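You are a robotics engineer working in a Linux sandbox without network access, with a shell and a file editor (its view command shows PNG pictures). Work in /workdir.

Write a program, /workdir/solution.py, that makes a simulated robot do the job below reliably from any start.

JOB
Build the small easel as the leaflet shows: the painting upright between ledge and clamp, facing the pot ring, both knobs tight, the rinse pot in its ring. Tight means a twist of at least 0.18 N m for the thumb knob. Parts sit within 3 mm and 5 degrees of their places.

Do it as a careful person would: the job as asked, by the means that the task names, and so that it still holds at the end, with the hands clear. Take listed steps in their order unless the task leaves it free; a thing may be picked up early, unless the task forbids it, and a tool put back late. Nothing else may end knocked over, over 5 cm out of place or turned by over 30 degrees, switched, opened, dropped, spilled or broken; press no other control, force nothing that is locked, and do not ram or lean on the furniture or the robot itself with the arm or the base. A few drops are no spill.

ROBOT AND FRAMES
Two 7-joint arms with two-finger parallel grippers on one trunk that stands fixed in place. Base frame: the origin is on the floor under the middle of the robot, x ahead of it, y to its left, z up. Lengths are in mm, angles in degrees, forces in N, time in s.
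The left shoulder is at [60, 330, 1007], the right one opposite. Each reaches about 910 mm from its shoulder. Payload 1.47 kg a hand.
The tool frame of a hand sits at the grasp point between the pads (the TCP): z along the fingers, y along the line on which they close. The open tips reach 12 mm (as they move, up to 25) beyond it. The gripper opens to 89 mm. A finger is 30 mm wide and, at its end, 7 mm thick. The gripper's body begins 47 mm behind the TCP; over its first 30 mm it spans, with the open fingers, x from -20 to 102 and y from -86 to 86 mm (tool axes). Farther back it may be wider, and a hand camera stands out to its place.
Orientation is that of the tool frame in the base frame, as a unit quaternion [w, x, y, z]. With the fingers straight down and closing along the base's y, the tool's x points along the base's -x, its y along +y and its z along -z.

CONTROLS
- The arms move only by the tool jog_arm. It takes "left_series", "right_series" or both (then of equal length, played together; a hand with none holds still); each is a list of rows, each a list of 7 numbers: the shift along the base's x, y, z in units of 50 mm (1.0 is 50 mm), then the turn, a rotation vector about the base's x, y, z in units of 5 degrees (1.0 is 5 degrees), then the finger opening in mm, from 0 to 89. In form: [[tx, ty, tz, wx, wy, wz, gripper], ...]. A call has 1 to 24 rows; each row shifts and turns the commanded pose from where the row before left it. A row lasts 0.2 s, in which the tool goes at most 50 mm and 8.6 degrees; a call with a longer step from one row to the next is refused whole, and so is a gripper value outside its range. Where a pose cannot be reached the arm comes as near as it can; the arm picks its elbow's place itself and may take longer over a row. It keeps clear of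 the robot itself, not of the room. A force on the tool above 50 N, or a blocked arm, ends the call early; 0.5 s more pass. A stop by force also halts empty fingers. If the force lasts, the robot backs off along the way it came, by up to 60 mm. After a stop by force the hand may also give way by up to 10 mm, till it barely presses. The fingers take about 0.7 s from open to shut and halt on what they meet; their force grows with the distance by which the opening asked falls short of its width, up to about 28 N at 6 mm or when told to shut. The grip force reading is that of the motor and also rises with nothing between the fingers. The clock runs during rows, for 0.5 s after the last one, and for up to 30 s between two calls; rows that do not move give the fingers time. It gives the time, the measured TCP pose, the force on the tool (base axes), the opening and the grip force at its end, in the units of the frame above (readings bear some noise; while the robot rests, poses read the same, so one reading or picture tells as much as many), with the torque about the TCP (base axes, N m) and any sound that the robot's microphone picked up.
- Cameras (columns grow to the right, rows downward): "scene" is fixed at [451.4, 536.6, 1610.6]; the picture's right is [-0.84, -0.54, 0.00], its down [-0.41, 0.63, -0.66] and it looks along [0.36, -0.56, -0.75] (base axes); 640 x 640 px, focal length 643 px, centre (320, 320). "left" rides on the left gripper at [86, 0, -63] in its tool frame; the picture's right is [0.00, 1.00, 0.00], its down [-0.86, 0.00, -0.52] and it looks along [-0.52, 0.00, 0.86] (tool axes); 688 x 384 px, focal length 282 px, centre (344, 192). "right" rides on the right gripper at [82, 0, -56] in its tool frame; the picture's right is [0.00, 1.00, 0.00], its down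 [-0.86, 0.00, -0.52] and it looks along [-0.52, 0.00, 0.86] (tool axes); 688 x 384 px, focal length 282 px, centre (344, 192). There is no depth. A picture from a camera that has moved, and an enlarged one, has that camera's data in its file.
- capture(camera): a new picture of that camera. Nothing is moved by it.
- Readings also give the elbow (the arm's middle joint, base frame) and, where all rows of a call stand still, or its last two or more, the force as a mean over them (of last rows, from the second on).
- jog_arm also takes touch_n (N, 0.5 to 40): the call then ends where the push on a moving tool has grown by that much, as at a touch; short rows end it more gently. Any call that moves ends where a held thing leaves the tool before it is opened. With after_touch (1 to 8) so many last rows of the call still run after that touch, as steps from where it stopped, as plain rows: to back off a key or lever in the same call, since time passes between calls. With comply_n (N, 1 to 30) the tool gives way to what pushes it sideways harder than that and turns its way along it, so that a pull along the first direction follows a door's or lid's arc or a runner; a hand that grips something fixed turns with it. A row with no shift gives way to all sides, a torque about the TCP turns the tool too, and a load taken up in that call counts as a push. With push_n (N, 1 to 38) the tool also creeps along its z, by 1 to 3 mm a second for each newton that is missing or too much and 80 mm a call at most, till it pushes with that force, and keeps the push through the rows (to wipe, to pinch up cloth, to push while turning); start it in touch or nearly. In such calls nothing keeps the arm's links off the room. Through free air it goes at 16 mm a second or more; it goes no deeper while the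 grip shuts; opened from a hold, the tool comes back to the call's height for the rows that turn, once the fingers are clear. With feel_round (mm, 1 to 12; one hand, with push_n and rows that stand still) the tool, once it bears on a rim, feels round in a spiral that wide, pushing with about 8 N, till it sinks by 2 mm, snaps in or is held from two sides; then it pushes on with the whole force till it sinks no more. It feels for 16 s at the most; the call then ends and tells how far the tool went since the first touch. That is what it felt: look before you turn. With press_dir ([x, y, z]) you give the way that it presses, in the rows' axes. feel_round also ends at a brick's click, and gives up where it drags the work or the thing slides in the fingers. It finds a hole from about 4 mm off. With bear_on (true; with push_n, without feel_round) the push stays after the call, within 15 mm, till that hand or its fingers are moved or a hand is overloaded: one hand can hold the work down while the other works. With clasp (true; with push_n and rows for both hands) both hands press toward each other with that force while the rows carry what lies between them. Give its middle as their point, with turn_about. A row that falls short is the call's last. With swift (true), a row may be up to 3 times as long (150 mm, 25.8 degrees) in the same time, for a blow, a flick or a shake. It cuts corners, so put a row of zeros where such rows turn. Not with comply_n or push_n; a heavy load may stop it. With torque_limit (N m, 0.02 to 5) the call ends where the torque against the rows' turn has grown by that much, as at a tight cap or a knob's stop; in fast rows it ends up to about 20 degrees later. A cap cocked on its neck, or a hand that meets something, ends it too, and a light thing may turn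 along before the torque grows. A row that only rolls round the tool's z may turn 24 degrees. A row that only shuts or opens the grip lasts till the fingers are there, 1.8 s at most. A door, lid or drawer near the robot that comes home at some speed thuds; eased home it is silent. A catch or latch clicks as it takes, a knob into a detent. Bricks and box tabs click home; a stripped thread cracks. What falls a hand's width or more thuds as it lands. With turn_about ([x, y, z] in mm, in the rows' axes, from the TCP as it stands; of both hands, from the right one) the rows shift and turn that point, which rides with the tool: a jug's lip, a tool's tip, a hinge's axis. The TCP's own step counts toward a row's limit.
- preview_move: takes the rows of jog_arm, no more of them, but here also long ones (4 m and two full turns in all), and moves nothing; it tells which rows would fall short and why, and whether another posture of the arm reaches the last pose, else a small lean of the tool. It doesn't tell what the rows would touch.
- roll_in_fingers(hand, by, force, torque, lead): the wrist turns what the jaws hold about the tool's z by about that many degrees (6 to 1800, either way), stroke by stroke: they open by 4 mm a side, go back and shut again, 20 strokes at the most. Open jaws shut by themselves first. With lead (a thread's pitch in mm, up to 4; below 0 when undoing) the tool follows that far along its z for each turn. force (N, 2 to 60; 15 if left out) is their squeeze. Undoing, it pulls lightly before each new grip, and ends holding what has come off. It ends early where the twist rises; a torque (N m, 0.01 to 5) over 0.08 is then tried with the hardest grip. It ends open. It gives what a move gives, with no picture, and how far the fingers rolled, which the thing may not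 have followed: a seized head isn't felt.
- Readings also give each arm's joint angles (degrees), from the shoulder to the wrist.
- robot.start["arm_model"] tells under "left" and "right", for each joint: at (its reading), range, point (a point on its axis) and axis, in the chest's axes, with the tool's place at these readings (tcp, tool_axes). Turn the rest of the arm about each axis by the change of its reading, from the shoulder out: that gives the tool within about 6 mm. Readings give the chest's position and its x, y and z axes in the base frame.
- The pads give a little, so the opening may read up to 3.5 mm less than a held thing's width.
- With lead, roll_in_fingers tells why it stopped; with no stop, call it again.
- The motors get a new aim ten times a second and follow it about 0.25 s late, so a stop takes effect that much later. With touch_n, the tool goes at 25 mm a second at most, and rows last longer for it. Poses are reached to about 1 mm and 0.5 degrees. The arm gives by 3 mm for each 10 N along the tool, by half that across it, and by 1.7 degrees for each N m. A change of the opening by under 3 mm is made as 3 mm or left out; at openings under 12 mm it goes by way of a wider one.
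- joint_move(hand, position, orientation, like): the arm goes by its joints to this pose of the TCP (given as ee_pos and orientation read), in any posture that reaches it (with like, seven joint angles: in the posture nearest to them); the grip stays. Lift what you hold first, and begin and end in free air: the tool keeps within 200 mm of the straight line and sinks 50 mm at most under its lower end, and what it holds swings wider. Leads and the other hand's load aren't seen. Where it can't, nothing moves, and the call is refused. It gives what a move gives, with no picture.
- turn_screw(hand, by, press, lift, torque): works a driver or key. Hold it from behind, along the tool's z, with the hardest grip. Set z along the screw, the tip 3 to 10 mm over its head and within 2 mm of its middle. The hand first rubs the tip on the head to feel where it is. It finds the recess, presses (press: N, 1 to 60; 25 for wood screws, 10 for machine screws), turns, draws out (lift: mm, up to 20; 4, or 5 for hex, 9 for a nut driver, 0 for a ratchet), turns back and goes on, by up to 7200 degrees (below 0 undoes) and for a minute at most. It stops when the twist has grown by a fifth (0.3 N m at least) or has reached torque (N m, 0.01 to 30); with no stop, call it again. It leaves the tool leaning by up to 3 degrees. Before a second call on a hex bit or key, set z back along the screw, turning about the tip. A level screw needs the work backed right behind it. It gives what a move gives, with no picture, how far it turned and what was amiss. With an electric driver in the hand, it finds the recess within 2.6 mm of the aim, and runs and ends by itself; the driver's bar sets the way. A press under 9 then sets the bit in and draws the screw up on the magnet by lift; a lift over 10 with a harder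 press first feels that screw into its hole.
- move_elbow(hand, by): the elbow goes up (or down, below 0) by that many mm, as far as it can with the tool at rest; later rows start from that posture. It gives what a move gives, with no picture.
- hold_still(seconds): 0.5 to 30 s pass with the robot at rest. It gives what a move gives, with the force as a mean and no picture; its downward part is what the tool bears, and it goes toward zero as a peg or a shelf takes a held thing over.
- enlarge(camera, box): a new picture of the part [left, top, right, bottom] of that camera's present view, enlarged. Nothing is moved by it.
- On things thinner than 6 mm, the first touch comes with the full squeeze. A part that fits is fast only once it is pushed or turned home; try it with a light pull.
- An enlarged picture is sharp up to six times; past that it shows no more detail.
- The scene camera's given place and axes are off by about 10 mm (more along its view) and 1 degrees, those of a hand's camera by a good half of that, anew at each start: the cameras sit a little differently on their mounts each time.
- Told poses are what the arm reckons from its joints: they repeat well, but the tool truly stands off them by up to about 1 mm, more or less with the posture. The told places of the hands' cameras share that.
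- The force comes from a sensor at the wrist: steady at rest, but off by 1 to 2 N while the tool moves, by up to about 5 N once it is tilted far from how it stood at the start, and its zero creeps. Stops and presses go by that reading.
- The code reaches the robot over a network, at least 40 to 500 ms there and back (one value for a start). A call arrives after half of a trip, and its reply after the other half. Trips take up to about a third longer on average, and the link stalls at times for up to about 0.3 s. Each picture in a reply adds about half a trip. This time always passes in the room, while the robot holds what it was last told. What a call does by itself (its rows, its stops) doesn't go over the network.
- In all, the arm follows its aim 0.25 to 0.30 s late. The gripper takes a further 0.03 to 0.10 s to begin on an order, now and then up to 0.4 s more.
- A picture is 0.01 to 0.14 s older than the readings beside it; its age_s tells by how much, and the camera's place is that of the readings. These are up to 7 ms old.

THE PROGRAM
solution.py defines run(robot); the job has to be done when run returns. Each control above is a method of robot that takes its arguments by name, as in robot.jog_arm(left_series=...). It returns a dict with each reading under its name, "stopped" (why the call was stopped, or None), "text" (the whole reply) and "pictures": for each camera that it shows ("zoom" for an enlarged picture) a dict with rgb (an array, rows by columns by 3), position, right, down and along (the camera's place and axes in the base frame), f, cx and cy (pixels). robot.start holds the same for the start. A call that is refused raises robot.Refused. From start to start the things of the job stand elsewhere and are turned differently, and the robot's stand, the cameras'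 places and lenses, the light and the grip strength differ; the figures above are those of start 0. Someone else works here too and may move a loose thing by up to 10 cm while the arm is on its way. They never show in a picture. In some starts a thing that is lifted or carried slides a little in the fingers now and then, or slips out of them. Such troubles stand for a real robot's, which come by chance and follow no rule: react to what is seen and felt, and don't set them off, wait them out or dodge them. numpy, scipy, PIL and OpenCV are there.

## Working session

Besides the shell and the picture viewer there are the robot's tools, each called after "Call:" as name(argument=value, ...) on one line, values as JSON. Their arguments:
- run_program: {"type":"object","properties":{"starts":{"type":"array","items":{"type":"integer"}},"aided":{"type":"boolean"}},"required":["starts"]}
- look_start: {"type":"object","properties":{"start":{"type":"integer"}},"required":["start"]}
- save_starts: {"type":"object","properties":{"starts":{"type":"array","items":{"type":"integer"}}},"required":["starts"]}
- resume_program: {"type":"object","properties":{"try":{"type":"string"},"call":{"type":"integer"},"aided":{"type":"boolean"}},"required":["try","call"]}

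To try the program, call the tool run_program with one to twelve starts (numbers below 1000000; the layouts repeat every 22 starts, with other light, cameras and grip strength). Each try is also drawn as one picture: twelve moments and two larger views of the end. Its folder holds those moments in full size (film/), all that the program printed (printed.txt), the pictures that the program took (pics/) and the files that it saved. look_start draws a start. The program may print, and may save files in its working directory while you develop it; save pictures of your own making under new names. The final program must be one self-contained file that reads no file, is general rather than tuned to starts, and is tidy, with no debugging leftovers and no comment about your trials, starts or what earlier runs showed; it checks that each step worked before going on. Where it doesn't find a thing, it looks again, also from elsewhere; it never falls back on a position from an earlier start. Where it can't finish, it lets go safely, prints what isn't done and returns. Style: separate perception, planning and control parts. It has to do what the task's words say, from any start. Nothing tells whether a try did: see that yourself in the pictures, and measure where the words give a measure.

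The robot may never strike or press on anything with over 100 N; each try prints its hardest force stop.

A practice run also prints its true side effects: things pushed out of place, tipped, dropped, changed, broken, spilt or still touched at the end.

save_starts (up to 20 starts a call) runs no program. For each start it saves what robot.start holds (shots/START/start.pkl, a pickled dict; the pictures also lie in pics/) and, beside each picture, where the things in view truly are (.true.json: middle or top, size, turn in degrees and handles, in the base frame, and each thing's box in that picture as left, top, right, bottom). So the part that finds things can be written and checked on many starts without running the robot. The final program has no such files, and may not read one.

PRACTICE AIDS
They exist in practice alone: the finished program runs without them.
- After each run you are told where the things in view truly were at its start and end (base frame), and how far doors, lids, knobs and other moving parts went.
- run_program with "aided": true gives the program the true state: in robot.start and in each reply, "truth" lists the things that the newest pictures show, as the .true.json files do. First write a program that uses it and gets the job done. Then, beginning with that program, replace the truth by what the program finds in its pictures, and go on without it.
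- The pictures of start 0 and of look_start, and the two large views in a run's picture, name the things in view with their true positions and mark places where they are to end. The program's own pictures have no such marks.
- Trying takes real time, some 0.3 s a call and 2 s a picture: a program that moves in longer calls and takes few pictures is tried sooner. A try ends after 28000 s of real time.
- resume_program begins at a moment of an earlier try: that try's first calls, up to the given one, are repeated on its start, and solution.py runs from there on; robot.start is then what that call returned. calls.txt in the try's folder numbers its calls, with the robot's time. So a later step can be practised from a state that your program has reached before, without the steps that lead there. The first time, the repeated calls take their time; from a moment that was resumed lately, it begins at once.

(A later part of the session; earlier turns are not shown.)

```bash
cd /workdir/dev; cat src/00_head.py src/10_parts.py src/20_robot.py src/25_world.py
```

```text
"""Builds the small easel: masts, spacers, ledge, painting, clamp, head rail, knobs, rinse pot.

Sections: geometry and part models, robot model, perception, planning, control, the job.
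Lengths are in mm, angles in degrees, and a pose is a 4 x 4 matrix in the robot's base frame.
"""
import itertools
from collections import namedtuple

import cv2
import numpy as np
from scipy.sparse.csgraph import dijkstra
from scipy.spatial.transform import Rotation


class Trouble(Exception):
    """A step did not go as planned; it may be tried again."""


# ======================================================================================
# Geometry
# ======================================================================================
X, Y, Z = np.eye(3)
norm = np.linalg.norm


def unit(v):
    v = np.asarray(v, float)
    return v / np.maximum(norm(v, axis=-1, keepdims=True), 1e-12)


def pose(p=(0, 0, 0), R=np.eye(3)):
    T = np.eye(4)
    T[:3, :3], T[:3, 3] = R, p
    return T


def shift(x=0., y=0., z=0.):
    return pose((x, y, z))


def twist(v):
    """Pose from a shift and a rotation vector."""
    return pose(v[:3], Rotation.from_rotvec(np.radians(v[3:6])).as_matrix())


def turn(axis, angle):
    return twist(np.r_[0, 0, 0, unit(axis) * angle])


def inv(T):
    return pose(-T[:3, :3].T @ T[:3, 3], T[:3, :3].T)


def apply(T, points):
    return np.asarray(points, float) @ T[:3, :3].T + T[:3, 3]


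def frame(p, y, z):
    """Pose at p with the given z axis and its y axis as near to y as can be."""
    z = unit(z)
    x = unit(np.cross(y, z))
    return pose(p, np.array([x, np.cross(z, x), z]).T)


def step_between(A, B):
    """Shift and rotation vector, in base axes, that lead from pose A to pose B."""
    spin = Rotation.from_matrix(B[:3, :3] @ A[:3, :3].T).as_rotvec()
    return np.r_[B[:3, 3] - A[:3, 3], np.degrees(spin)]


def apart(A, B):
    """Distance and angle between two poses."""
    d = step_between(A, B)
    return norm(d[:3]), norm(d[3:])


def blend(A, B, t):
    d = step_between(A, B) * t
    return pose(A[:3, 3] + d[:3], twist(d)[:3, :3] @ A[:3, :3])


def heading(angle):
    return np.array([np.cos(np.radians(angle)), np.sin(np.radians(angle)), 0.])


def yaw_of(v):
    return np.degrees(np.arctan2(v[1], v[0]))


def box(lo, hi, T=np.eye(4)):
    """A box as its middle pose and half sizes."""
    lo, hi = np.asarray(lo, float), np.asarray(hi, float)
    return T @ pose((lo + hi) / 2), np.abs(hi - lo) / 2


def box_distances(points, boxes):
    """Signed distances of points (..., 3) from each of the boxes: (..., boxes)."""
    R = np.concatenate([T[:3, :3] for T, _ in boxes], axis=1)
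    offset = np.concatenate([T[:3, 3] @ T[:3, :3] for T, _ in boxes])
    d = np.abs(points @ R - offset) - np.concatenate([half for _, half in boxes])
    a, b, c = d[..., 0::3], d[..., 1::3], d[..., 2::3]
    outside = np.sqrt(np.maximum(a, 0) ** 2 + np.maximum(b, 0) ** 2 + np.maximum(c, 0) ** 2)
    return outside + np.minimum(np.maximum(np.maximum(a, b), c), 0)


def hidden(points, eye, boxes, balls=()):
    """Which of the points (n, 3) have a box or a ball between themselves and the eye."""
    rays = eye - points
    covered = np.zeros(len(points), bool)
    if len(boxes):
        R = np.concatenate([T[:3, :3] for T, _ in boxes], axis=1)
        start = points @ R - np.concatenate([T[:3, 3] @ T[:3, :3] for T, _ in boxes])
        half, pace = np.concatenate([half for _, half in boxes]) - .4, rays @ R + 1e-9
        ends = np.array([(-half - start) / pace, (half - start) / pace])
        ends = ends.reshape(2, len(points), len(boxes), 3)
        enters, leaves = ends.min(0).max(-1), ends.max(0).min(-1)
        covered |= (np.maximum(enters, 0) < np.minimum(leaves, 1)).any(1)
    if len(balls):
        to_ball, away = balls[:, :3] - eye, -unit(rays)
        along = away @ to_ball.T
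        covered |= (((to_ball ** 2).sum(1) - along ** 2 < balls[:, 3] ** 2) & (along > 0)
                    & (along < norm(rays, axis=1)[:, None])).any(1)
    return covered


def fill_with_balls(boxes, largest=14.):
    """Balls (x, y, z, radius) that roughly fill the boxes."""
    balls = []
    for T, half in boxes:
        r = np.clip(half.min(), 4., largest)
        spans = [np.linspace(-max(h - r, 0), max(h - r, 0), int(np.ceil(max(h - r, 0) / r)) + 1)
                 for h in half]
        centres = apply(T, list(itertools.product(*spans)))
        balls.append(np.c_[centres, np.full(len(centres), r)])
    return np.concatenate(balls)


def carried(T, balls):
    """Balls moved by one pose or by a stack of poses."""
    centres = balls[:, :3] @ np.swapaxes(T[..., :3, :3], -1, -2) + T[..., None, :3, 3]
    return np.concatenate([centres, np.broadcast_to(balls[:, 3:], centres.shape[:-1] + (1,))], -1)


def moved(T, v):
    """Poses (..., 4, 4) shifted by vectors (..., 3) in base axes."""
    T = T + np.zeros(np.shape(v)[:-1] + (4, 4))
    T[..., :3, 3] += v
    return T


def clearance(balls, boxes):
    """The least gap between balls (..., n, 4) and the boxes."""
    centres = balls[..., :3].reshape(-1, 3)
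    lo, hi = centres.min(0), centres.max(0)
    near = [(T, half) for T, half in boxes
            if norm(np.clip(T[:3, 3], lo, hi) - T[:3, 3]) < norm(half) + 150] or boxes[:1]
    return (box_distances(balls[..., :3], near).min(-1) - balls[..., 3]).min(-1)


def gap_between(balls, others):
    """The least gap between balls (..., n, 4) and other balls (m, 4)."""
    a, b = balls[..., :3], others[:, :3]
    square = (a * a).sum(-1)[..., None] - 2 * a @ b.T + (b * b).sum(-1)
    return (np.sqrt(np.maximum(square, 0)) - balls[..., 3:] - others[:, 3]).min((-1, -2))


# ======================================================================================
# Part models
# ======================================================================================
TABLE_Z = 740.
MAST_X = 55.            # the masts stand this far to either side of the easel's middle
MAST_WOOD, MAST_TIP = 239., 261.                # from a mast's foot to its shoulder and stud's tip
HEIGHTS = dict(spacer=33., ledge=59., painting=73., clamp=197., rail=239., knob=253.)   # likewise
MAST_FRAME = shift(0, 23, 54) @ turn(X, -10)    # top of the socket block; z along the masts
MAST_PLAY = .9          # a mast sags back by this angle in its socket
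RING = shift(70, -56, 16)                       # floor of the pot ring
RING_GRIPS = [(axis, 57, [apply(RING, (0, 0, 8))]) for axis in (X, Y)]
PLATE, STAND_FOOT = 16., 8.                     # heights above the table
LEAFLET_LEAN = 30.
# Lit faces against the table's colour: mean and spread of log brightness, red/green, blue/green.
PAINTS = dict(table=((-.03, 0, 0), (.22, .07, .11)), light=((.25, -.03, .04), (.13, .06, .09)),
              dark=((-.75, .27, -.2), (.33, .1, .17)), black=((-1.2, .06, .12), (.5, .11, .12)),
              green=((-.6, -.9, .17), (.3, .28, .12)), white=((.3, -.17, .25), (.33, .08, .12)),
              red=((-1.2, 1.5, -.3), (.7, .6, .5)), linen=((-.4, -.08, .15), (.5, .1, .14)))
UPRIGHT_PAINTS = ("red", "linen")       # the painting's front and back; they are seen in the shade


class Shape:
    """A rigid part in its own frame: boxes that bound it, and samples of its edges and faces.

    An edge sample is a row of: point, tangent, the normals of the two faces that meet there, and
    for the outline of a drum its signed radius. A face sample is: point, normal, paint.
    """

    def __init__(self):
        self.boxes = []         # bound the part
        self.solids = []        # lie within it, and so hide its own edges
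        self.edges = np.zeros((0, 13))
        self.skin = np.zeros((0, 7))
        self.grips = []         # closing axis, width, points that the pads may be set on
        self.same = [np.eye(4)]     # turns that leave the part as it is

    def add_edge(self, a, b, n1, n2, spacing=6., radius=0.):
        a, b = np.asarray(a, float), np.asarray(b, float)
        n = int(np.clip(norm(b - a) / spacing, 2, 24))
        points = a + np.outer((np.arange(n) + 1) / (n + 1), b - a)
        rest = np.tile(np.r_[unit(b - a), unit(n1), unit(n2), radius], (n, 1))
        self.edges = np.vstack([self.edges, np.c_[points, rest]])

    def add_skin(self, points, normal, paint):
        rows = [np.r_[point, normal, list(PAINTS).index(paint)] for point in points]
        self.skin = np.vstack([self.skin, rows])

    def add_box(self, lo, hi, paint, T=np.eye(4), spacing=6., skip=lambda middle: False):
        self.boxes.append(box(lo, hi, T))
        self.solids.append(self.boxes[-1])
        ends = np.array([lo, hi], float)
        for k, i, j in ((0, 1, 2), (1, 2, 0), (2, 0, 1)):
            for si, sj in itertools.product((0, 1), repeat=2):
                a = ends.copy()
                a[:, i], a[:, j] = ends[si, i], ends[sj, j]
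                if not skip(a.mean(0)):
                    self.add_edge(*apply(T, a), T[:3, i] * (2 * si - 1), T[:3, j] * (2 * sj - 1),
                                  spacing)
        counts = np.round((ends[1] - ends[0]) / (5 * spacing)).astype(int)
        for k, side in itertools.product(range(3), (0, 1)):
            spans = [np.linspace(a, b, 2 * n + 1)[1::2] for a, b, n in zip(*ends, counts)]
            spans[k] = [ends[side, k]]
            if paint and all(len(span) for span in spans):
                self.add_skin(apply(T, list(itertools.product(*spans))), T[:3, k] * (2 * side - 1),
                              paint)

    def add_rectangle(self, middle, width, depth, up=1, T=np.eye(4), spacing=3.5):
        """The rim of a hole, or a label, in a face that looks up or down."""
        corners = apply(T, np.add(middle, np.array(
            [[-1, -1, 0], [1, -1, 0], [1, 1, 0], [-1, 1, 0]]) * [width / 2, depth / 2, 0]))
        for k in range(4):
            self.add_edge(corners[k - 1], corners[k], T[:3, 2] * up, T[:3, 2] * up, spacing)

    def add_circle(self, middle, radius, up=1, outer=False, n=24):
        for angle in np.arange(n) * 360 / n:
            d = heading(angle)
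            row = np.r_[middle + radius * d, np.cross(Z, d), Z * up, d if outer else Z * up, 0]
            self.edges = np.vstack([self.edges, row])

    def add_drum(self, radius, bottom, top, paint, rims=(-1, 1), spacing=3.):
        self.boxes.append(box((-radius, -radius, bottom), (radius, radius, top)))
        self.solids.append(box(*np.array([[-1, -1, 0], [1, 1, 0]]) * radius * .7
                               + [Z * bottom, Z * top]))
        for side in (-1, 1):
            self.add_edge(Z * bottom, Z * top, 0 * Z, 0 * Z, spacing, side * radius)
            if side in rims:
                self.add_circle(Z * (top if side > 0 else bottom), radius, side, True,
                                int(np.clip(2 * radius, 8, 32)))
        for d in [heading(angle) for angle in range(0, 360, 45)] if paint else []:
            self.add_skin([radius * d + Z * (bottom + top) / 2], d, paint)

    def finish(self, *turns):
        """Completes the shape; the turns are the ways it lies on a table, the usual one first."""
        corners = np.concatenate([apply(T, half * list(itertools.product((-1, 1), repeat=3)))
                                  for T, half in self.boxes])
        self.middle = (corners.min(0) + corners.max(0)) / 2
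        self.radius = norm(corners - self.middle, axis=1).max()
        self.rests = []
        for T in (turns or (np.eye(4),)):
            middle = apply(T, self.middle)
            self.rests.append(shift(-middle[0], -middle[1], -apply(T, corners)[:, 2].min()) @ T)
        self.balls = fill_with_balls(self.boxes)
        return self


def spins(n):
    return [turn(Z, 360 * k / n) for k in range(n)]


def base_shape():
    s = Shape()
    s.add_box((-119.6, -92.1, 0), (119.6, 92.1, 15), None, spacing=10, skip=lambda m: m[2] < 10)
    s.add_box((-85, -20, -33), (85, 20, 0), "light", MAST_FRAME, skip=lambda m: m[2] < -30)
    for side in (-1, 1):
        s.add_rectangle((side * MAST_X, 0, 0), 16.5, 16.5, T=MAST_FRAME)
    s.add_rectangle((-50, -56, 16.3), 90.5, 30.5, spacing=6)
    for radius in (25.6, 29):
        s.add_circle(apply(RING, (0, 0, 12)), radius)
    s.boxes.append(box((-29, -29, 0), (29, 29, 12), RING))
    s.add_skin([(x, y, 16) for x in (-107, -55, 15, 108) for y in (-82, -22, 80)], Z, "dark")
    s.add_skin([(x, -47, 16) for x in (-80, -60, -40, -20)], Z, "white")
    s.grips = [(MAST_FRAME[:3, 1], 40, [apply(MAST_FRAME, (x, 0, -12)) for x in (0, -25, 25)])]
    return s.finish()


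def mast_shape():
    s = Shape()
    s.add_box((-8, -8, 6), (8, 8, MAST_WOOD - 6), "light", spacing=5,
              skip=lambda m: abs(m[2] - MAST_WOOD / 2) > 9)
    for T in spins(4):
        side, beside = T[:3, 0], T[:3, 1]
        for z, up in ((0, -1), (MAST_WOOD, 1)):
            end, slope = 6 * side + z * Z, side + Z * up / 3
            s.add_edge(end - 6 * beside, end + 6 * beside, Z * up, slope, spacing=2)
            s.add_edge(end + 6 * beside, end + 2 * side + 8 * beside - 6 * up * Z,
                       slope, beside + Z * up / 3)
    s.solids.append(box((-6, -6, 0), (6, 6, MAST_WOOD)))
    s.boxes = [box((-8, -8, 0), (8, 8, MAST_WOOD))]
    s.add_drum(2.9, MAST_WOOD, MAST_TIP, None, rims=(1,), spacing=1.5)
    s.grips = [(axis, 16, [Z * z for z in (130, 110, 90, 150)]) for axis in (X, Y)]
    s.same = spins(4)
    return s.finish(turn(Y, 90))


def spacer_shape():
    s = Shape()
    s.add_box((-13.9, -13.9, 0), (13.9, 13.9, 26), "black", spacing=3)
    s.add_rectangle((0, 0, 26), 17.6, 17.6)
    s.add_rectangle((0, 0, 0), 17.6, 17.6, -1)
    s.grips = [(axis, 28, [Z * 13]) for axis in (X, Y)]
    s.same = spins(4) + [T @ shift(z=26) @ turn(X, 180) for T in spins(4)]
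    return s.finish(np.eye(4), turn(X, 90))


def ledge_shape():
    s = Shape()
    s.add_box((-110, -34, 0), (110, 18, 14), "light", skip=lambda m: m[1] < -33 and m[2] > 13)
    s.add_box((-110, -34, 14), (110, -29.5, 21), None, skip=lambda m: m[2] < 15)
    for side, (z, up) in itertools.product((-1, 1), ((0, -1), (14, 1))):
        s.add_rectangle((side * MAST_X, 0, z), 18, 18, up, spacing=2.5)
    s.grips = [(Y, 52, [np.array([x, -8, 7]) for x in (0, -40, 40, -80, 80, -92, 92)])]
    return s.finish(np.eye(4), turn(X, 180), turn(X, 90), turn(X, -90))


def clamp_shape():
    s = Shape()
    s.add_box((-80, -32.7, 0), (80, 17.8, 20), "green", skip=lambda m: m[2] < 1 and abs(m[0]) > 70)
    for side in (-1, 1):
        s.add_rectangle((side * MAST_X, 0, 20), 18, 18, spacing=2.5)
        s.add_rectangle((side * MAST_X, 0, 6), 18, 18, -1, spacing=2.5)
        s.add_edge((side * 80, -28.7, 6), (side * 80, 13.8, 6), X * side, -Z)
    for y, side in ((-28.7, 1), (13.8, -1)):
        s.add_edge((-80, y, 0), (80, y, 0), Y * side, -Z)
    s.solids = [box((-80, -32.7, 6), (80, 17.8, 20)), box((-80, -32.7, 0), (80, -28.7, 6)),
                box((-80, 13.8, 0), (80, 17.8, 6))]
    s.grips = [(Y, 51, [np.array([x, -7.5, 12]) for x in (0, -20, 20)])]
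    return s.finish(np.eye(4), turn(X, 180), turn(X, 90), turn(X, -90))


def rail_shape():
    s = Shape()
    s.add_box((-80, -13, 0), (80, 13, 14), "dark", spacing=5)
    for side, (z, up) in itertools.product((-1, 1), ((0, -1), (14, 1))):
        s.add_circle(np.array([side * MAST_X, 0, z]), 5, up, n=10)
    points = [np.array([x, 0, 7]) for x in (0, -20, 20)]
    s.grips = [(Y, 26, points), (Z, 14, points)]
    s.same = spins(2) + [T @ shift(z=14) @ turn(X, 180) for T in spins(2)]
    return s.finish(np.eye(4), turn(X, 90))


def painting_shape(thickness=17.):
    s, half = Shape(), thickness / 2
    s.add_box((-90, -half, 0), (90, half, 130), None)
    s.add_skin([(x, 0, 130) for x in range(-80, 81, 20)], Z, "white")
    for side in (-1, 1):
        s.add_skin([(side * 90, 0, z) for z in (30, 70, 110)], X * side, "white")
    for side, paint in ((-1, "red"), (1, "linen")):
        s.add_skin([(x, side * half, z) for x in range(-45, 46, 18) for z in (114, 124)], Y * side, paint)
    s.grips = [(Y, 17, [np.array([x, 0, 118]) for x in (0, -25, 25, -50, 50, -72, 72)])]
    return s.finish(np.eye(4), turn(X, -90), turn(X, 90))


def stand_shape():
    s = Shape()
    s.add_box((-60, -35, 0), (60, 35, 8), "dark")
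    for side in (-1, 1):
        s.add_box((-60, min(side * 9.5, side * 21), 8), (60, max(side * 9.5, side * 21), 40), "dark",
                  skip=lambda m: m[2] < 9)
    s.same = spins(2)
    return s.finish()


def knob_shape():
    s = Shape()
    s.add_drum(14.4, 6, 18, "black")
    s.add_drum(7, 0, 6, None, rims=())
    s.add_skin([10 * heading(angle) + Z * 18 for angle in range(0, 360, 45)], Z, "black")
    s.grips = [(heading(a), 29, [Z * 12]) for a in np.arange(0, 180, 22.5)]
    s.same = spins(16)
    return s.finish(np.eye(4), turn(X, 180), turn(X, 90))


def pot_shape():
    s = Shape()
    s.add_drum(23.5, 2, 50, "white", spacing=5)
    s.boxes = [box((-23.5, -23.5, 0), (23.5, 23.5, 50))]
    s.add_circle(Z * 50, 20.5)
    s.add_skin([15 * heading(angle) + Z * 50 for angle in range(0, 360, 30)], Z, "white")
    s.grips = [(heading(a), 47, [Z * 36]) for a in np.arange(0, 180, 22.5)]
    s.same = spins(16)
    return s.finish(np.eye(4), turn(X, 180), turn(X, 90))


def leaflet_shape():
    s = Shape()
    board = turn(X, -LEAFLET_LEAN)
    s.add_box((-210, 0, 0), (210, 2, 302), None, board, spacing=15, skip=lambda m: m[1] > .5)
    s.add_skin(apply(board, [(x, 0, z) for x in range(-180, 181, 45) for z in (30, 130, 230, 280)]),
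               -board[:3, 1], "white")
    s.boxes.append(box((-210, 0, 70), (210, 40, 302), board))
    return s.finish()


SHAPES = dict(base=base_shape(), mast=mast_shape(), spacer=spacer_shape(), ledge=ledge_shape(),
              painting=painting_shape(), stand=stand_shape(), clamp=clamp_shape(),
              rail=rail_shape(), knob=knob_shape(), pot=pot_shape(), leaflet=leaflet_shape())
SQUEEZED_PAINTING = painting_shape(11.)     # the canvas gives in the grip
KIT = (["clamp", "ledge", "painting"], ["mast", "mast", "rail", "pot"],
       ["spacer", "spacer", "knob", "knob"])    # from the easiest to find to the hardest


class Thing:
    """One part and where it is believed to be."""

    def __init__(self, kind, T):
        self.kind, self.shape, self.T = kind, SHAPES[kind], T
        self.place = None       # the number of its seat, once it is mounted

    @property
    def mounted(self):
        return self.place is not None

    @property
    def middle(self):
        return apply(self.T, self.shape.middle)

    def boxes(self, T=None):
        T = self.T if T is None else T
        return [(T @ B, half) for B, half in self.shape.boxes]


# ======================================================================================
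# Robot model: kinematics and the room that an arm takes up
# ======================================================================================
HANDS = ("left", "right")
OTHER = dict(left="right", right="left")
JOINT_LOW = np.array([-175, -116, -175, -3, -175, -95, -175.])
JOINT_HIGH = np.array([175, 118, 175, 181, 175, 178, 175.])
EASY_LOW = np.array([-100, -60, -90, 40, -150, -70, -150.])      # postures that are preferred
EASY_HIGH = np.array([100, 85, 90, 145, 150, 105, 150.])
LINKS = np.array([[0, 0, 0], [0, 0, 293], [52.5, 0, 0], [-77.5, 0, 342.5], [0, 0, 0],
                  [-76, 0, 97], [0, 0, 149.8]])
TOOL_AXES = np.diag([-1., -1, 1])
FULL_GAP = 89.


def about(axis, radians):
    """Rotation matrices about the y (1) or z (2) axis."""
    i, j = (axis + 1) % 3, (axis + 2) % 3
    R = np.zeros(np.shape(radians) + (3, 3))
    R[..., i, i] = R[..., j, j] = np.cos(radians)
    R[..., j, i] = np.sin(radians)
    R[..., i, j] = -R[..., j, i]
    R[..., axis, axis] = 1
    return R


def finger_tip(gap):
    """How far the finger tips reach beyond the TCP at this opening."""
    return np.sqrt(55. ** 2 - (gap / 2 - 9) ** 2) - 30


def finger_boxes(gap):
    tip, y = finger_tip(gap), gap / 2
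    return [box((-x, side * y0, z0), (x, side * y1, z1)) for side in (-1, 1)
            for x, y0, y1, z0, z1 in ((16, y, y + 7, tip - 42, tip),
                                      (10, y + 7, y + 14, tip - 42, tip - 9),
                                      (16, y + 2, y + 24, -55, tip - 40),
                                      (8, y + 20, max(y + 44, 60), -85, tip - 50))]


class Arm:
    """One arm with its hand and camera: its model and its last known state."""

    def __init__(self, name, model, chest, lens):
        self.name = name
        self.shoulder = np.add(chest, model["point"][0])
        self.sense = np.sign(model["axis"][0][2])    # the arms are mirror images
        self.told_lens = lens       # camera pose in the tool frame, as told
        self.lens_error = np.eye(4)
        self.q = self.T = self.force = None
        self.gap = FULL_GAP
        self.held = self.in_hand = self.held_gap = None     # a thing, its pose in the tool frame

    @property
    def lens(self):
        return self.told_lens @ self.lens_error

    def forward(self, q):
        """Tool poses, and the joints' points and frames, for joint angles (..., 7)."""
        q = np.radians(q)
        R, p = np.eye(3), np.broadcast_to(self.shoulder, q.shape[:-1] + (3,))
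        points, frames = [], []
        for j in range(7):
            R = R @ (about(1, q[..., j]) if j % 2 else about(2, self.sense * q[..., j]))
            points.append(p)
            frames.append(R)
            p = p + R @ LINKS[j]
        T = np.zeros(q.shape[:-1] + (4, 4))
        T[..., :3, :3], T[..., :3, 3], T[..., 3, 3] = R @ TOOL_AXES, p, 1
        return T, np.stack(points, -2), np.stack(frames, -3)

    def inverse(self, T):
        """Postures that reach the tool pose T, one set for each angle of the last joint."""
        q7 = np.radians(np.arange(-170, 171, 2.5))
        R6 = T[:3, :3] @ TOOL_AXES @ about(2, -self.sense * q7)
        reach = T[:3, 3] - R6 @ (LINKS[5] + LINKS[6]) - self.shoulder
        upper, fore = LINKS[1] + LINKS[2], LINKS[3]
        bend = ((reach ** 2).sum(1) - upper @ upper - fore @ fore) / (2 * norm(upper) * norm(fore))
        ok = np.abs(bend) < 1
        q7, R6, reach = q7[ok], R6[ok], reach[ok]
        q4 = np.arccos(bend[ok]) + np.arctan2(upper[0], upper[2]) - np.arctan2(fore[0], fore[2])
        in6 = np.einsum("nij,ni->nj", R6, reach)
        lean = (about(1, -q4) @ upper + fore)[:, 2] / np.hypot(in6[:, 0], in6[:, 2])
        found = []
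        for wrist, shoulder in itertools.product((1, -1), repeat=2):
            q6 = np.arctan2(-in6[:, 0], in6[:, 2]) + wrist * np.arccos(np.clip(lean, -1, 1))
            R5 = R6 @ about(1, -q6)
            in5 = np.einsum("nij,ni->nj", R5, reach)
            q5 = np.arctan2(in5[:, 1], -in5[:, 0])
            R3 = R5 @ about(2, -q5) @ about(1, -q4)
            q1 = np.arctan2(shoulder * R3[:, 1, 2], shoulder * R3[:, 0, 2])
            q2 = shoulder * np.arccos(np.clip(R3[:, 2, 2], -1, 1))
            q3 = np.arctan2(shoulder * R3[:, 2, 1], -shoulder * R3[:, 2, 0])
            s = self.sense
            q = np.degrees(np.stack([s * q1, q2, s * q3, q4, s * q5, q6, q7], 1))
            q[:, 5] = (q[:, 5] + 180) % 360 - 180
            found.append(q[(np.abs(lean) <= 1) & ((q > JOINT_LOW) & (q < JOINT_HIGH)).all(1)])
        return np.concatenate(found)

    def follow(self, q, goal, rounds=4):
        """Moves postures (n, 7) by the least change to a nearby pose; also tells which arrive."""
        for k in range(rounds + 1):
            T, points, frames = self.forward(q)
            D = goal[:3, :3] @ T[:, :3, :3].transpose(0, 2, 1)
            spin = (D - D.transpose(0, 2, 1))[:, (2, 0, 1), (1, 2, 0)] / 2
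            error = np.c_[(goal[:3, 3] - T[:, :3, 3]) / 300, spin]
            if k == rounds:
                return q, norm(error, axis=1) < .004
            axes = np.stack([frames[:, j, :, 1] if j % 2 else self.sense * frames[:, j, :, 2]
                             for j in range(7)], 1)
            J = np.concatenate([np.cross(axes, T[:, None, :3, 3] - points) / 300, axes], 2)
            gain = np.linalg.solve(J.transpose(0, 2, 1) @ J + 1e-3 * np.eye(6), error[..., None])
            q = q + np.degrees(J @ gain)[..., 0]

    def hand_balls(self, gap):
        """Balls (x, y, z, radius) that cover the hand, in the tool frame."""
        tip, y = finger_tip(gap), gap / 2
        balls = []
        for s in (-1, 1):
            balls += [(x, s * (y + 3.5), tip - z, 3.5)
                      for x in (-12.5, -4, 4, 12.5) for z in (3.5, 12, 22, 34)]
            balls += [(x, s * (y + 8), tip - z, 6) for x in (-5, 5) for z in (15, 26)]
            balls += [(0, s * (y + 14), tip - 46, 16), (0, s * (y + 28), tip - 62, 14),
                      (0, s * max(y + 30, 46), -68, 13), (0, s * 26, -70, 25),
                      (0, s * 20, -98, 31), (0, s * 12, -130, 39), (0, s * 12, -168, 42)]
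            balls += [(13 * s, v, -57, 10) for v in (-40, -20, 0, 20, 40)]
            balls += [(-42, 7 * s, z, 14) for z in (-94, -112)]
        camera = apply(self.lens, (0, 0, -20))
        balls += [(*camera, 22), (0, 0, -205, 46), (0, 0, -240, 52)]
        balls += [(*(camera + t * (np.array([35, 0, -125]) - camera)), 9) for t in (.4, .6, .8)]
        return np.array(balls, float)

    def link_balls(self, q):
        """Balls (..., n, 4) that cover the arm from the shoulder to the wrist."""
        _, points, frames = self.forward(q)
        spots = [(1, (0, 0, z), 70) for z in (0, 100, 200)] + [(3, (0, 0, 0), 75)]
        spots += [(3, (-77.5, 0, z), 58) for z in (60, 130, 200, 270)]
        spots += [(5, (0, y, 0), 55) for y in (-25, 25)] + [(5, (-45, 0, 10), 52)]
        joint, offset, radius = (np.array(column) for column in zip(*spots))
        centres = points[..., joint, :] + (frames[..., joint, :, :] @ offset[..., None])[..., 0]
        return np.concatenate([centres, np.broadcast_to(radius[:, None], centres.shape[:-1] + (1,))],
                              -1)

    def load_balls(self):
        """The hand and what it holds, in the tool frame."""
        hand = self.hand_balls(self.gap)
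        return np.vstack([hand, carried(self.in_hand, self.held.shape.balls)]) if self.held else hand

    def balls(self):
        """The arm, its hand and what it holds, where they now are."""
        return np.vstack([self.link_balls(self.q), carried(self.T, self.load_balls())])


class World:
    """What the program believes about the arms, the table and the things on it."""

    def __init__(self, arms):
        self.arms = arms
        self.things = []
        self.table_edge = 480.
        self.unseen = [box((470, -700, TABLE_Z), (1500, 600, TABLE_Z + 150)),
                       box((790, -700, TABLE_Z), (1500, 600, TABLE_Z + 300))]
        self.lens_errors = {camera: np.eye(4) for camera in HANDS + ("scene",)}
        self.table_colours = {}

    def all(self, kind):
        return [thing for thing in self.things if thing.kind == kind]

    def one(self, kind):
        return self.all(kind)[0]

    def standing(self, without=()):
        """The things that no hand holds."""
        held = [arm.held for arm in self.arms.values()]
        return [thing for thing in self.things if thing not in held and thing not in without]

    def missing(self):
        """The kinds of the kit's parts that are not found, in the kit's groups."""
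        groups = [[kind for k, kind in enumerate(kinds) if kinds[:k + 1].count(kind) > len(self.all(kind))]
                  for kinds in KIT]
        return [kinds for kinds in groups if kinds]

    def boxes(self, without=()):
        """Boxes round all that a hand has to keep off."""
        table = box((self.table_edge - 15, -1000, TABLE_Z - 300), (1500, 1000, TABLE_Z))
        trunk = box((-250, -420, 0), (150, 420, 980))
        bounds = [box((-250, -1000, 0), (1500, -670, 2000)), box((400, 650, 0), (1500, 1000, 1100))]
        things = [b for thing in self.standing(without) for b in thing.boxes()]
        return [table, trunk] + bounds + self.unseen + things

    def solids(self, without=()):
        """Boxes that can hide a thing from a camera."""
        return [(thing.T @ B, half) for thing in self.things if thing not in without
                for B, half in thing.shape.solids]

    def robot_screens(self, camera):
        """Boxes and balls for the parts of the robot that can block a camera's view."""
        boxes, balls = [], []
        for arm in self.arms.values():
            boxes += [(arm.T @ B, half + 1) for B, half in finger_boxes(arm.gap)]
            body = arm.hand_balls(arm.gap)
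            body = body[(body[:, 2] < -50) & ((body[:, 0] < 30) | (arm.name != camera))]
            balls += [carried(arm.T, body), arm.link_balls(arm.q)]
        return boxes, np.vstack(balls)
```

```bash
cd /workdir/dev; cat src/30_perception.py src/32_search.py
```

```text
# ======================================================================================
# Perception: part models are matched to the edges and colours in the pictures
# ======================================================================================
class Freedom:
    """An unknown small shift and turn, with the size that each of its six parts may have."""

    def __init__(self, *sizes):
        self.sizes, self.x = np.maximum(sizes, 1e-3), np.zeros(6)


class Posed:
    """A pose that rides on freedoms; each acts in the axes of the frame given with it."""

    def __init__(self, T, *links):
        self.first, self.links = T, list(links)

    @property
    def T(self):
        T = self.first
        for freedom, F in self.links:
            T = F @ twist(freedom.x) @ inv(F) @ T
        return T


class Model(Posed):
    """A thing whose pose is being fitted."""

    def __init__(self, thing, *links):
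        super().__init__(thing.T, *links)
        self.thing, self.shape = thing, thing.shape


def on_table(thing, shift_size, turn_size):
    """A model that may slide and turn on the table."""
    return Model(thing, (Freedom(shift_size, shift_size, .3, .2, .2, turn_size), pose(thing.middle)))


def camera_pose(picture):
    u, _, vt = np.linalg.svd(np.array([picture["right"], picture["down"], picture["along"]]).T)
    return pose(picture["position"], u @ vt)


class View(Posed):
    """A picture, its camera's pose, and what of the robot was in the way."""

    def __init__(self, picture, camera, world):
        self.camera, self.told = camera, camera_pose(picture)
        super().__init__(self.told @ world.lens_errors[camera])
        self.rgb = np.asarray(picture["rgb"], np.float32)
        self.size = np.array(self.rgb.shape[1::-1])
        self.f, self.centre = picture["f"], np.array([picture["cx"], picture["cy"]]) - .5
        self.image = cv2.GaussianBlur(np.sqrt(self.rgb + 8), (0, 0), .8)
        self.boxes, self.balls = world.robot_screens(camera)
        self.table_colour = world.table_colours.get(camera)
        self.depth = max(self.told[2, 3] - TABLE_Z, 200)    # of what is looked at
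        self.maps = {}

    def project(self, points):
        """Pixels of points in the base frame, and their depths."""
        T = self.T
        local = (points - T[:3, 3]) @ T[:3, :3]
        depth = np.maximum(local[..., 2], 1.)
        return local[..., :2] / depth[..., None] * self.f + self.centre, depth

    def shows(self, points, border=3):
        pixels, depth = self.project(points)
        return (depth > 20) & ((pixels > border) & (pixels < self.size - 1 - border)).all(-1)

    def read(self, maps, layer, pixels):
        u, v = np.moveaxis(np.clip(pixels + .5, 0, self.size - 1).astype(int), -1, 0)
        return maps[layer, v, u]

    def measure_table(self):
        """The table's colour in this picture, or None if it shows too little of it."""
        points = np.mgrid[500:900:8, -550:450:8, TABLE_Z:TABLE_Z + 1].reshape(3, -1).T
        points = points[self.shows(points)]
        points = points[~hidden(points, self.T[:3, 3], self.boxes, self.balls)]
        if len(points) < 900:
            return None
        colours = self.read(self.rgb[None], 0, self.project(points)[0])
        level = colours.sum(1)
        return np.median(colours[level > np.percentile(level, 25)], 0)

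    def tints(self):
        ratio = np.log((cv2.GaussianBlur(self.rgb, (0, 0), 1.2) / self.table_colour) + .06) - .06
        return ratio @ np.array([[1 / 3, 1, 0], [1 / 3, -1, -1], [1 / 3, 0, 1]], np.float32)

    def paint_maps(self):
        """For each paint, how well each pixel goes with it."""
        if "paint" not in self.maps:
            tints = self.tints()
            misfit = np.array([(((tints - mean) / spread) ** 2).sum(-1)
                               for mean, spread in PAINTS.values()], np.float32)
            likely = (1 + misfit / 6) ** -3
            likely /= likely[:-1].max(0) + .01
            self.maps["paint"] = np.minimum(likely, 1).astype(np.float16)
        return self.maps["paint"]

    def edge_maps(self, slack):
        """For eight directions, how strong (0 to 255) an edge lies within `slack` of each pixel."""
        if "edges" not in self.maps:
            gx, gy = (cv2.Sobel(self.image, cv2.CV_32F, k, 1 - k, scale=1 / 8) for k in (1, 0))
            xx, xy, yy = (gx * gx).sum(-1), (gx * gy).sum(-1), (gy * gy).sum(-1)
            strength = np.clip((np.sqrt(xx + yy) - .06) / .25, 0, 1)
            across = np.arctan2(2 * xy, xx - yy)
            self.maps["edges"] = [(255 * strength * np.maximum(0, -np.cos(across - k * np.pi / 4)) ** 2)
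                                  .astype(np.uint8) for k in range(8)]
        slack = min((1, 2, 3, 5, 8, 13), key=lambda size: abs(size - slack))
        if slack not in self.maps:
            disc = cv2.getStructuringElement(cv2.MORPH_ELLIPSE, (slack // 2 * 2 + 1,) * 2)
            self.maps[slack] = np.array([cv2.GaussianBlur(cv2.dilate(m, disc), (0, 0), slack / 2)
                                         for m in self.maps["edges"]])
        return self.maps[slack]

    def is_free(self, pixels):
        """Which pixels lie in the picture and are not taken up by the robot."""
        if "free" not in self.maps:
            v, u = np.mgrid[2:self.size[1]:4, 2:self.size[0]:4]
            rays = np.c_[(np.c_[u.ravel(), v.ravel()] - self.centre) / self.f, np.ones(u.size)]
            T = self.T
            far = T[:3, 3] + unit(rays) @ T[:3, :3].T * self.depth
            free = ~hidden(far, T[:3, 3], self.boxes, self.balls).reshape(u.shape)
            free = cv2.erode(free.astype(np.uint8), np.ones((3, 3), np.uint8))
            free = cv2.resize(free, tuple(self.size), interpolation=cv2.INTER_NEAREST) > 0
            self.maps["free"] = np.pad(free[2:-2, 2:-2], 2)[None]
        return self.read(self.maps["free"], 0, pixels)


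def outline(edges, T, eye):
    """Edge samples for poses (..., 4, 4): their points and tangents, and which face the eye."""
    R = np.swapaxes(T[..., :3, :3], -1, -2)
    to_eye = unit(((eye - T[..., None, :3, 3]) @ T[..., :3, :3]) - edges[:, :3])
    facing = np.maximum((edges[:, 6:9] * to_eye).sum(-1), (edges[:, 9:12] * to_eye).sum(-1)) > .12
    points = edges[:, :3] + edges[:, 12:] * unit(to_eye[..., (1, 0, 2)] * [-1, 1, 0])
    return points @ R + T[..., None, :3, 3], edges[:, 3:6] @ R, facing | (edges[:, 12] != 0)


def solids_of(shape, T):
    return [(T @ B, half) for B, half in shape.solids]


def in_sight(view, shape, T, screens):
    """Which edge samples of a shape at the pose T the view shows."""
    eye = view.T[:3, 3]
    points, _, seen = outline(shape.edges, T, eye)
    seen &= view.shows(points)
    seen[seen] = ~hidden(points[seen], eye, view.boxes + screens + solids_of(shape, T), view.balls)
    return seen


def find_edges(view, points, tangents, reach):
    """Looks across each sample for an edge within `reach` mm.

    Gives the direction looked in, how many pixels off the edge lies, and how clear it is.
    """
    pixels, depth = view.project(points)
    along = unit(view.project(points + tangents)[0] - pixels)
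    across = along[:, ::-1] * [-1, 1]
    span = np.clip(reach * view.f / depth, 2, 40)[:, None]
    steps = np.arange(-int(span.max()) - 2, int(span.max()) + 2.1, .5)
    profile = 0
    for k in (-2, 0, 2):
        at = pixels[:, None] + across[:, None] * steps[:, None] + k * along[:, None]
        profile += cv2.remap(view.image, at.astype(np.float32), None, cv2.INTER_LINEAR,
                             borderMode=cv2.BORDER_REPLICATE) / 3
    slope, steps = norm(profile[:, 2:] - profile[:, :-2], axis=2), steps[1:-1]
    inner = slope[:, 1:-1]
    peaks = (inner >= slope[:, :-2]) & (inner > slope[:, 2:]) & (np.abs(steps[1:-1]) <= span)
    merit = peaks * np.minimum(inner, 1.2) * np.exp(-.85 * (steps[1:-1] / span) ** 2)
    k, row = merit.argmax(1) + 1, np.arange(len(points))
    a, b, c = slope[row, k - 1], slope[row, k], slope[row, k + 1]
    off = steps[k] + np.clip(.25 * (a - c) / np.minimum(a - 2 * b + c, -1e-6), -.5, .5)
    return across, off, np.clip((b - .12) / .3, 0, 1) * (merit.max(1) > 0)


def fit(views, models, screens=(), reaches=(4, 2.5, 1.5, 1, .8)):
    """Adjusts the freedoms of views and models till the models' edges lie on the pictures' edges.

    Each model gets `seen`, the number of its samples in sight, and `support`, the share of them
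    that have an edge; each freedom gets `doubt`, what is left of its sizes.
    """
    freedoms = list({id(f): f for item in [*views, *models] for f, _ in item.links}.values())
    column = {id(f): slice(6 * k, 6 * k + 6) for k, f in enumerate(freedoms)}
    stiffness = np.concatenate([f.sizes for f in freedoms]) ** -2.
    for reach in reaches:
        poses, rows = [model.T for model in models], []
        for model, T in zip(models, poses):
            others = list(screens) + [b for m, P in zip(models, poses) if m is not model
                                      for b in solids_of(m.shape, P)]
            model.seen = model.support = 0
            for view in views:
                seen, C = in_sight(view, model.shape, T, others), view.T
                if not seen.any():
                    continue
                points, tangents, _ = outline(model.shape.edges[seen], T, C[:3, 3])
                across, off, clear = find_edges(view, points, tangents, reach)
                pixels, depth = view.project(points)
                pull = np.c_[across, -(across * (pixels - view.centre)).sum(1) / view.f] @ C[:3, :3].T
                scale = depth / view.f      # mm to a pixel
                J = np.zeros((len(points), len(stiffness)))
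                for sign, links in ((1, model.links), (-1, view.links)):
                    for freedom, F in links:
                        lever = np.radians(np.cross(points - F[:3, 3], pull))
                        J[:, column[id(freedom)]] += sign * np.c_[pull @ F[:3, :3], lever @ F[:3, :3]]
                noise = np.hypot(.25, .4 * scale)
                rows.append(np.c_[J, off * scale, clear, noise])
                model.seen += len(points)
                model.support += (clear * (np.abs(off * scale) < 2.2 * noise)).sum()
            model.support /= max(model.seen, 1)
        if not rows:
            rows = [np.ones((1, len(stiffness) + 3)) * np.r_[0 * stiffness, 0, 0, 1]]
        rows = np.concatenate(rows)
        J, (off, clear, noise) = rows[:, :-3], rows[:, -3:].T
        x, step = np.concatenate([f.x for f in freedoms]), np.zeros(len(stiffness))
        for _ in range(6):
            width = np.maximum(noise, reach / 4)
            weight = clear / (1 + ((off - J @ step) / width) ** 2) / (6 * noise ** 2)
            information = J.T @ (J * weight[:, None]) + np.diag(stiffness)
            step = np.linalg.solve(information, J.T @ (weight * off) - stiffness * x)
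        doubt = np.sqrt(np.diag(np.linalg.inv(information)))
        for freedom in freedoms:
            freedom.x = freedom.x + step[column[id(freedom)]]
            freedom.doubt = doubt[column[id(freedom)]]


def some(rows, most):
    picks = np.linspace(0, len(rows) - 1, min(most, len(rows))).round().astype(int)
    return rows[picks] if isinstance(rows, np.ndarray) else [rows[k] for k in picks]


def paint_match(views, shape, poses, most=40):
    """For poses (n, 4, 4), how well the colours of the shape's lit faces agree with the pictures."""
    skin = shape.skin
    lit = ((skin[:, 3:6] @ poses[0, 2, :3] > .4)
           | np.isin(skin[:, 6], [list(PAINTS).index(paint) for paint in UPRIGHT_PAINTS]))
    skin, R = some(skin[lit], most), poses[:, :3, :3].transpose(0, 2, 1)
    points, normals = skin[:, :3] @ R + poses[:, None, :3, 3], skin[:, 3:6] @ R
    total, count = np.full(len(poses), .3), np.ones(len(poses))
    for view in views if len(skin) else []:
        pixels = view.project(points)[0]
        seen = view.is_free(pixels) & (((view.T[:3, 3] - points) * normals).sum(-1) > 0)
        total += (view.read(view.paint_maps(), skin[:, 6].astype(int), pixels) * seen).sum(1)
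        count += seen.sum(1)
    return total / count


def edge_match(views, samples, poses, slack):
    """For poses (n, 4, 4), how well each view's edge samples lie on edges, to `slack` mm."""
    total, count = np.zeros(len(poses)), np.zeros(len(poses))
    for view, edges in zip(views, samples):
        if len(edges):
            points, tangents, facing = outline(edges, poses, view.T[:3, 3])
            pixels, depth = view.project(points)
            along = view.project(points + tangents)[0] - pixels
            layer = np.round(np.arctan2(along[..., 1], along[..., 0]) * 8 / np.pi).astype(int) % 8
            seen = facing & view.is_free(pixels)
            maps = view.edge_maps(slack * view.f / np.median(depth[:, 0]))
            total += (view.read(maps, layer, pixels) * seen).sum(1) / 255
            count += seen.sum(1)
    return total / (count + .08 * max(map(len, samples)) + 1)


def jittered(poses, axes, pivot, sizes, n, chance):
    """Each pose and n - 1 others near it, shifted along the axes and turned about its pivot."""
    x = chance.normal(size=(len(poses), n, 6)) * sizes
    x[:, 0] = 0
    x, poses = x.reshape(-1, 6), np.repeat(poses, n, 0)
    spot = poses[:, :3, :3] @ pivot + poses[:, :3, 3] + x[:, :3] @ axes.T
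    spin = Rotation.from_rotvec(np.radians(x[:, 3:]) @ axes.T).as_matrix()
    poses[:, :3, :3] = spin @ poses[:, :3, :3]
    poses[:, :3, 3] = spot - poses[:, :3, :3] @ pivot
    return poses


def best_apart(poses, scores, pivot, most, distance):
    """The numbers of the best poses that are not alike."""
    order = np.argsort(-scores)[:40 * most]
    marks = np.c_[poses[order, :3, :3] @ pivot + poses[order, :3, 3],
                  poses[order, :3, :3].reshape(-1, 9) * 25]
    kept, left = [], np.ones(len(order), bool)
    while left.any() and len(kept) < most:
        k = left.argmax()
        kept.append(order[k])
        left &= norm(marks - marks[k], axis=1) > distance
    return kept


def climb(score, poses, axes, pivot, sizes, slack, tries):
    """Improves each of the poses by ever smaller chance steps; gives them with their scores."""
    chance = np.random.default_rng(1)
    for share in (1, .65, .4, .25, .15):
        near = jittered(poses, axes, pivot, np.multiply(sizes, share), tries, chance)
        scores = score(near, max(slack * share, .8)).reshape(len(poses), tries)
        poses = near[scores.argmax(1) + tries * np.arange(len(poses))]
    return poses, scores.max(1)


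def candidates(views, shape, rest, spots, boxes, most):
    """The likeliest poses, best first, of a shape that rests on a spot and beside the boxes."""
    period = 360 / (sum(S[2, 2] > 0 for S in shape.same) if abs(rest[2, 2]) > .99 else 1)
    step = np.clip(900 / shape.radius, 7.5, 22.5)
    upward = shape.edges[(shape.edges[:, 6:9] + shape.edges[:, 9:12]) @ rest[2, :3] > -1.5]

    def score(poses, slack, n=90):
        edges = edge_match(views, [some(upward, n)] * len(views), poses, slack)
        return edges * (.15 + paint_match(views, shape, poses, n // 3))

    kept, scores = [], []
    for yaw in np.arange(0, period - 1, step):
        poses = moved(turn(Z, yaw) @ rest, spots)
        poses = poses[np.argsort(-paint_match(views, shape, poses, 9))[:max(len(spots) // 5, 300)]]
        room = box_distances(carried(poses, some(shape.balls, 7))[..., :3], boxes).min((1, 2))
        kept.append(poses[room > -2])
        scores.append(score(kept[-1], 7, 44) if len(kept[-1]) else [])
    poses, scores = np.concatenate(kept), np.concatenate(scores)
    if not len(poses):
        return poses
    poses = poses[best_apart(poses, scores, shape.middle, 10 * most, 14)]
    poses, scores = climb(score, poses, np.eye(3), shape.middle, (5, 5, 0, 0, 0, step / 2), 5, 14)
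    return poses[best_apart(poses, scores, shape.middle, most, 12)]


Find = namedtuple("Find", "weight quality share thing")
FOUND = .45     # the least quality, of 1, of a part that counts as seen


def judge(views, model, screens):
    """Fits a model and tells how well it then agrees with the views, and how much they show of it."""
    fit(views, [model], screens, (3, 2, 1.2))
    paint = paint_match(views, model.shape, model.T[None])[0]
    quality = model.support * min(1, .3 + .85 * paint) * model.seen / (model.seen + 8)
    share = model.seen / len(model.shape.edges)
    return Find((quality - .3) * share, quality, share, Thing(model.thing.kind, model.T))


def finds(views, kind, spots, known, rests=1, most=4):
    """Where a part may rest on the spots, beside the known things; best first."""
    shape, found = SHAPES[kind], []
    boxes = [box((0, 0, 0), (1, 1, 1))] + [b for thing in known for b in thing.boxes()]
    screens = [b for thing in known for b in solids_of(thing.shape, thing.T)]
    for k, rest in enumerate(shape.rests[:rests]):
        level = spots + Z * STAND_FOOT * (kind == "painting" and k == 0)
        for T in candidates(views, shape, rest, level, boxes, most):
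            find = judge(views, on_table(Thing(kind, T), 4, 4), screens)
            if not any(overlap(find.thing, other) for other in known):
                found.append(find._replace(weight=find.weight - .04 * bool(k) * find.share))
    return sorted(found, key=lambda find: -find.weight)


def grid(lo, hi, step=9., height=TABLE_Z):
    return np.mgrid[lo[0]:hi[0]:step, lo[1]:hi[1]:step, height:height + 1].reshape(3, -1).T


def overlap(a, b):
    """Whether two things would take up the same room."""
    return min(clearance(carried(a.T, a.shape.balls), b.boxes()),
               clearance(carried(b.T, b.shape.balls), a.boxes())) < -4


def search(views, kinds, spots, known, rests=1):
    """Finds parts of these kinds (a kind is named once for each) that lie beside the known things."""
    wanted, found = list(kinds), []
    while wanted:
        best = [find for kind in dict.fromkeys(wanted)
                for find in finds(views, kind, spots, known + found, rests)[:1]
                if find.quality > FOUND and find.share > .8]
        if not best:
            break
        for find in sorted(best, key=lambda find: -find.weight):
            if not any(overlap(find.thing, other) for other in found):
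                wanted.remove(find.thing.kind)
                found.append(find.thing)
                find.thing.quality = find.quality
    return found


def find_table_edge(views):
    """How far ahead the table begins, where that is farthest."""
    x, y = np.mgrid[380:620:3., -400:201:20.]
    points = np.stack([x, y, np.full(x.shape, TABLE_Z)], -1)
    total, count = np.zeros(x.shape), np.full(x.shape, .1)
    for view in views:
        pixels = view.project(points)[0]
        seen = view.is_free(pixels)
        total += view.read(view.paint_maps(), list(PAINTS).index("table"), pixels) * seen
        count += seen
    wood = (total / count).mean(1)
    return x[8 + np.argmax([wood[k:k + 8].mean() - wood[k - 8:k].mean() for k in range(8, len(x) - 8)]), 0]


def wobble(view):
    """Lets a view stand a little off its told pose, as a hand's pose does."""
    size = .1 if view.camera == "scene" else 1
    return Freedom(*[.6 * size] * 3, *[.06 * size] * 3), view.first


def fit_lenses(world, views, models, reaches, offsets=None):
    """Fits the models together with how each camera sits on its mount.

    `offsets` are first guesses of how far off each view is, as moves in the base frame.
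    """
    lenses = {camera: Freedom(10, 10, 20, 1.2, 1.2, 1.2) for camera in world.lens_errors}
    for view, offset in zip(views, offsets or [np.eye(4)] * len(views)):
        view.first = view.told @ world.lens_errors[view.camera]
        view.links = [(lenses[view.camera], view.first), wobble(view)]
        view.links[1][0].x = step_between(np.eye(4), inv(view.first) @ offset @ view.first)
    fit(views, models, reaches=reaches)
    for camera, lens in lenses.items():
        world.lens_errors[camera] = world.lens_errors[camera] @ twist(lens.x)
    for hand, arm in world.arms.items():
        arm.lens_error = world.lens_errors[hand]
    for view in views:
        view.first, view.links = view.T, []
    for model in models:
        model.thing.T = model.T


def find_base(view):
    """The base as one view alone shows it, or None."""
    base = finds([view], "base", grid((540, -330), (900, 160), 12), [], most=2)[0].thing
    model = Model(base, (Freedom(20, 20, 20, 2, 2, 2), pose(base.middle)))
    fit([view], [model], reaches=(8, 6, 4, 3, 2, 1.5, 1))
    return Thing("base", model.T) if model.support > .62 and model.seen > 120 else None


def calibrate(world, views):
    """Finds the base, and from it how the cameras sit; None if the views do not agree on it."""
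    found = [(view, find_base(view)) for view in views]
    found = [(view, base) for view, base in found if base]
    if any(sum(view.camera == hand for view, _ in found) < 2 for hand in HANDS):
        return None
    middles = np.array([base.middle for _, base in found])
    typical = found[norm(middles - np.median(middles, 0), axis=1).argmin()][1].T
    base = Thing("base", shift(*typical[:2, 3], TABLE_Z) @ turn(Z, yaw_of(typical[:, 0])))
    found = [(view, own) for view, own in found if apart(own.T, base.T)[1] < 8]
    model = on_table(base, 20, 4)
    fit_lenses(world, [view for view, _ in found], [model], (1.5, 1.5, 1, 1),
               [base.T @ inv(own.T) for _, own in found])
    for view in views:
        view.first = view.told @ world.lens_errors[view.camera]
    return base if model.support > .6 else None
```

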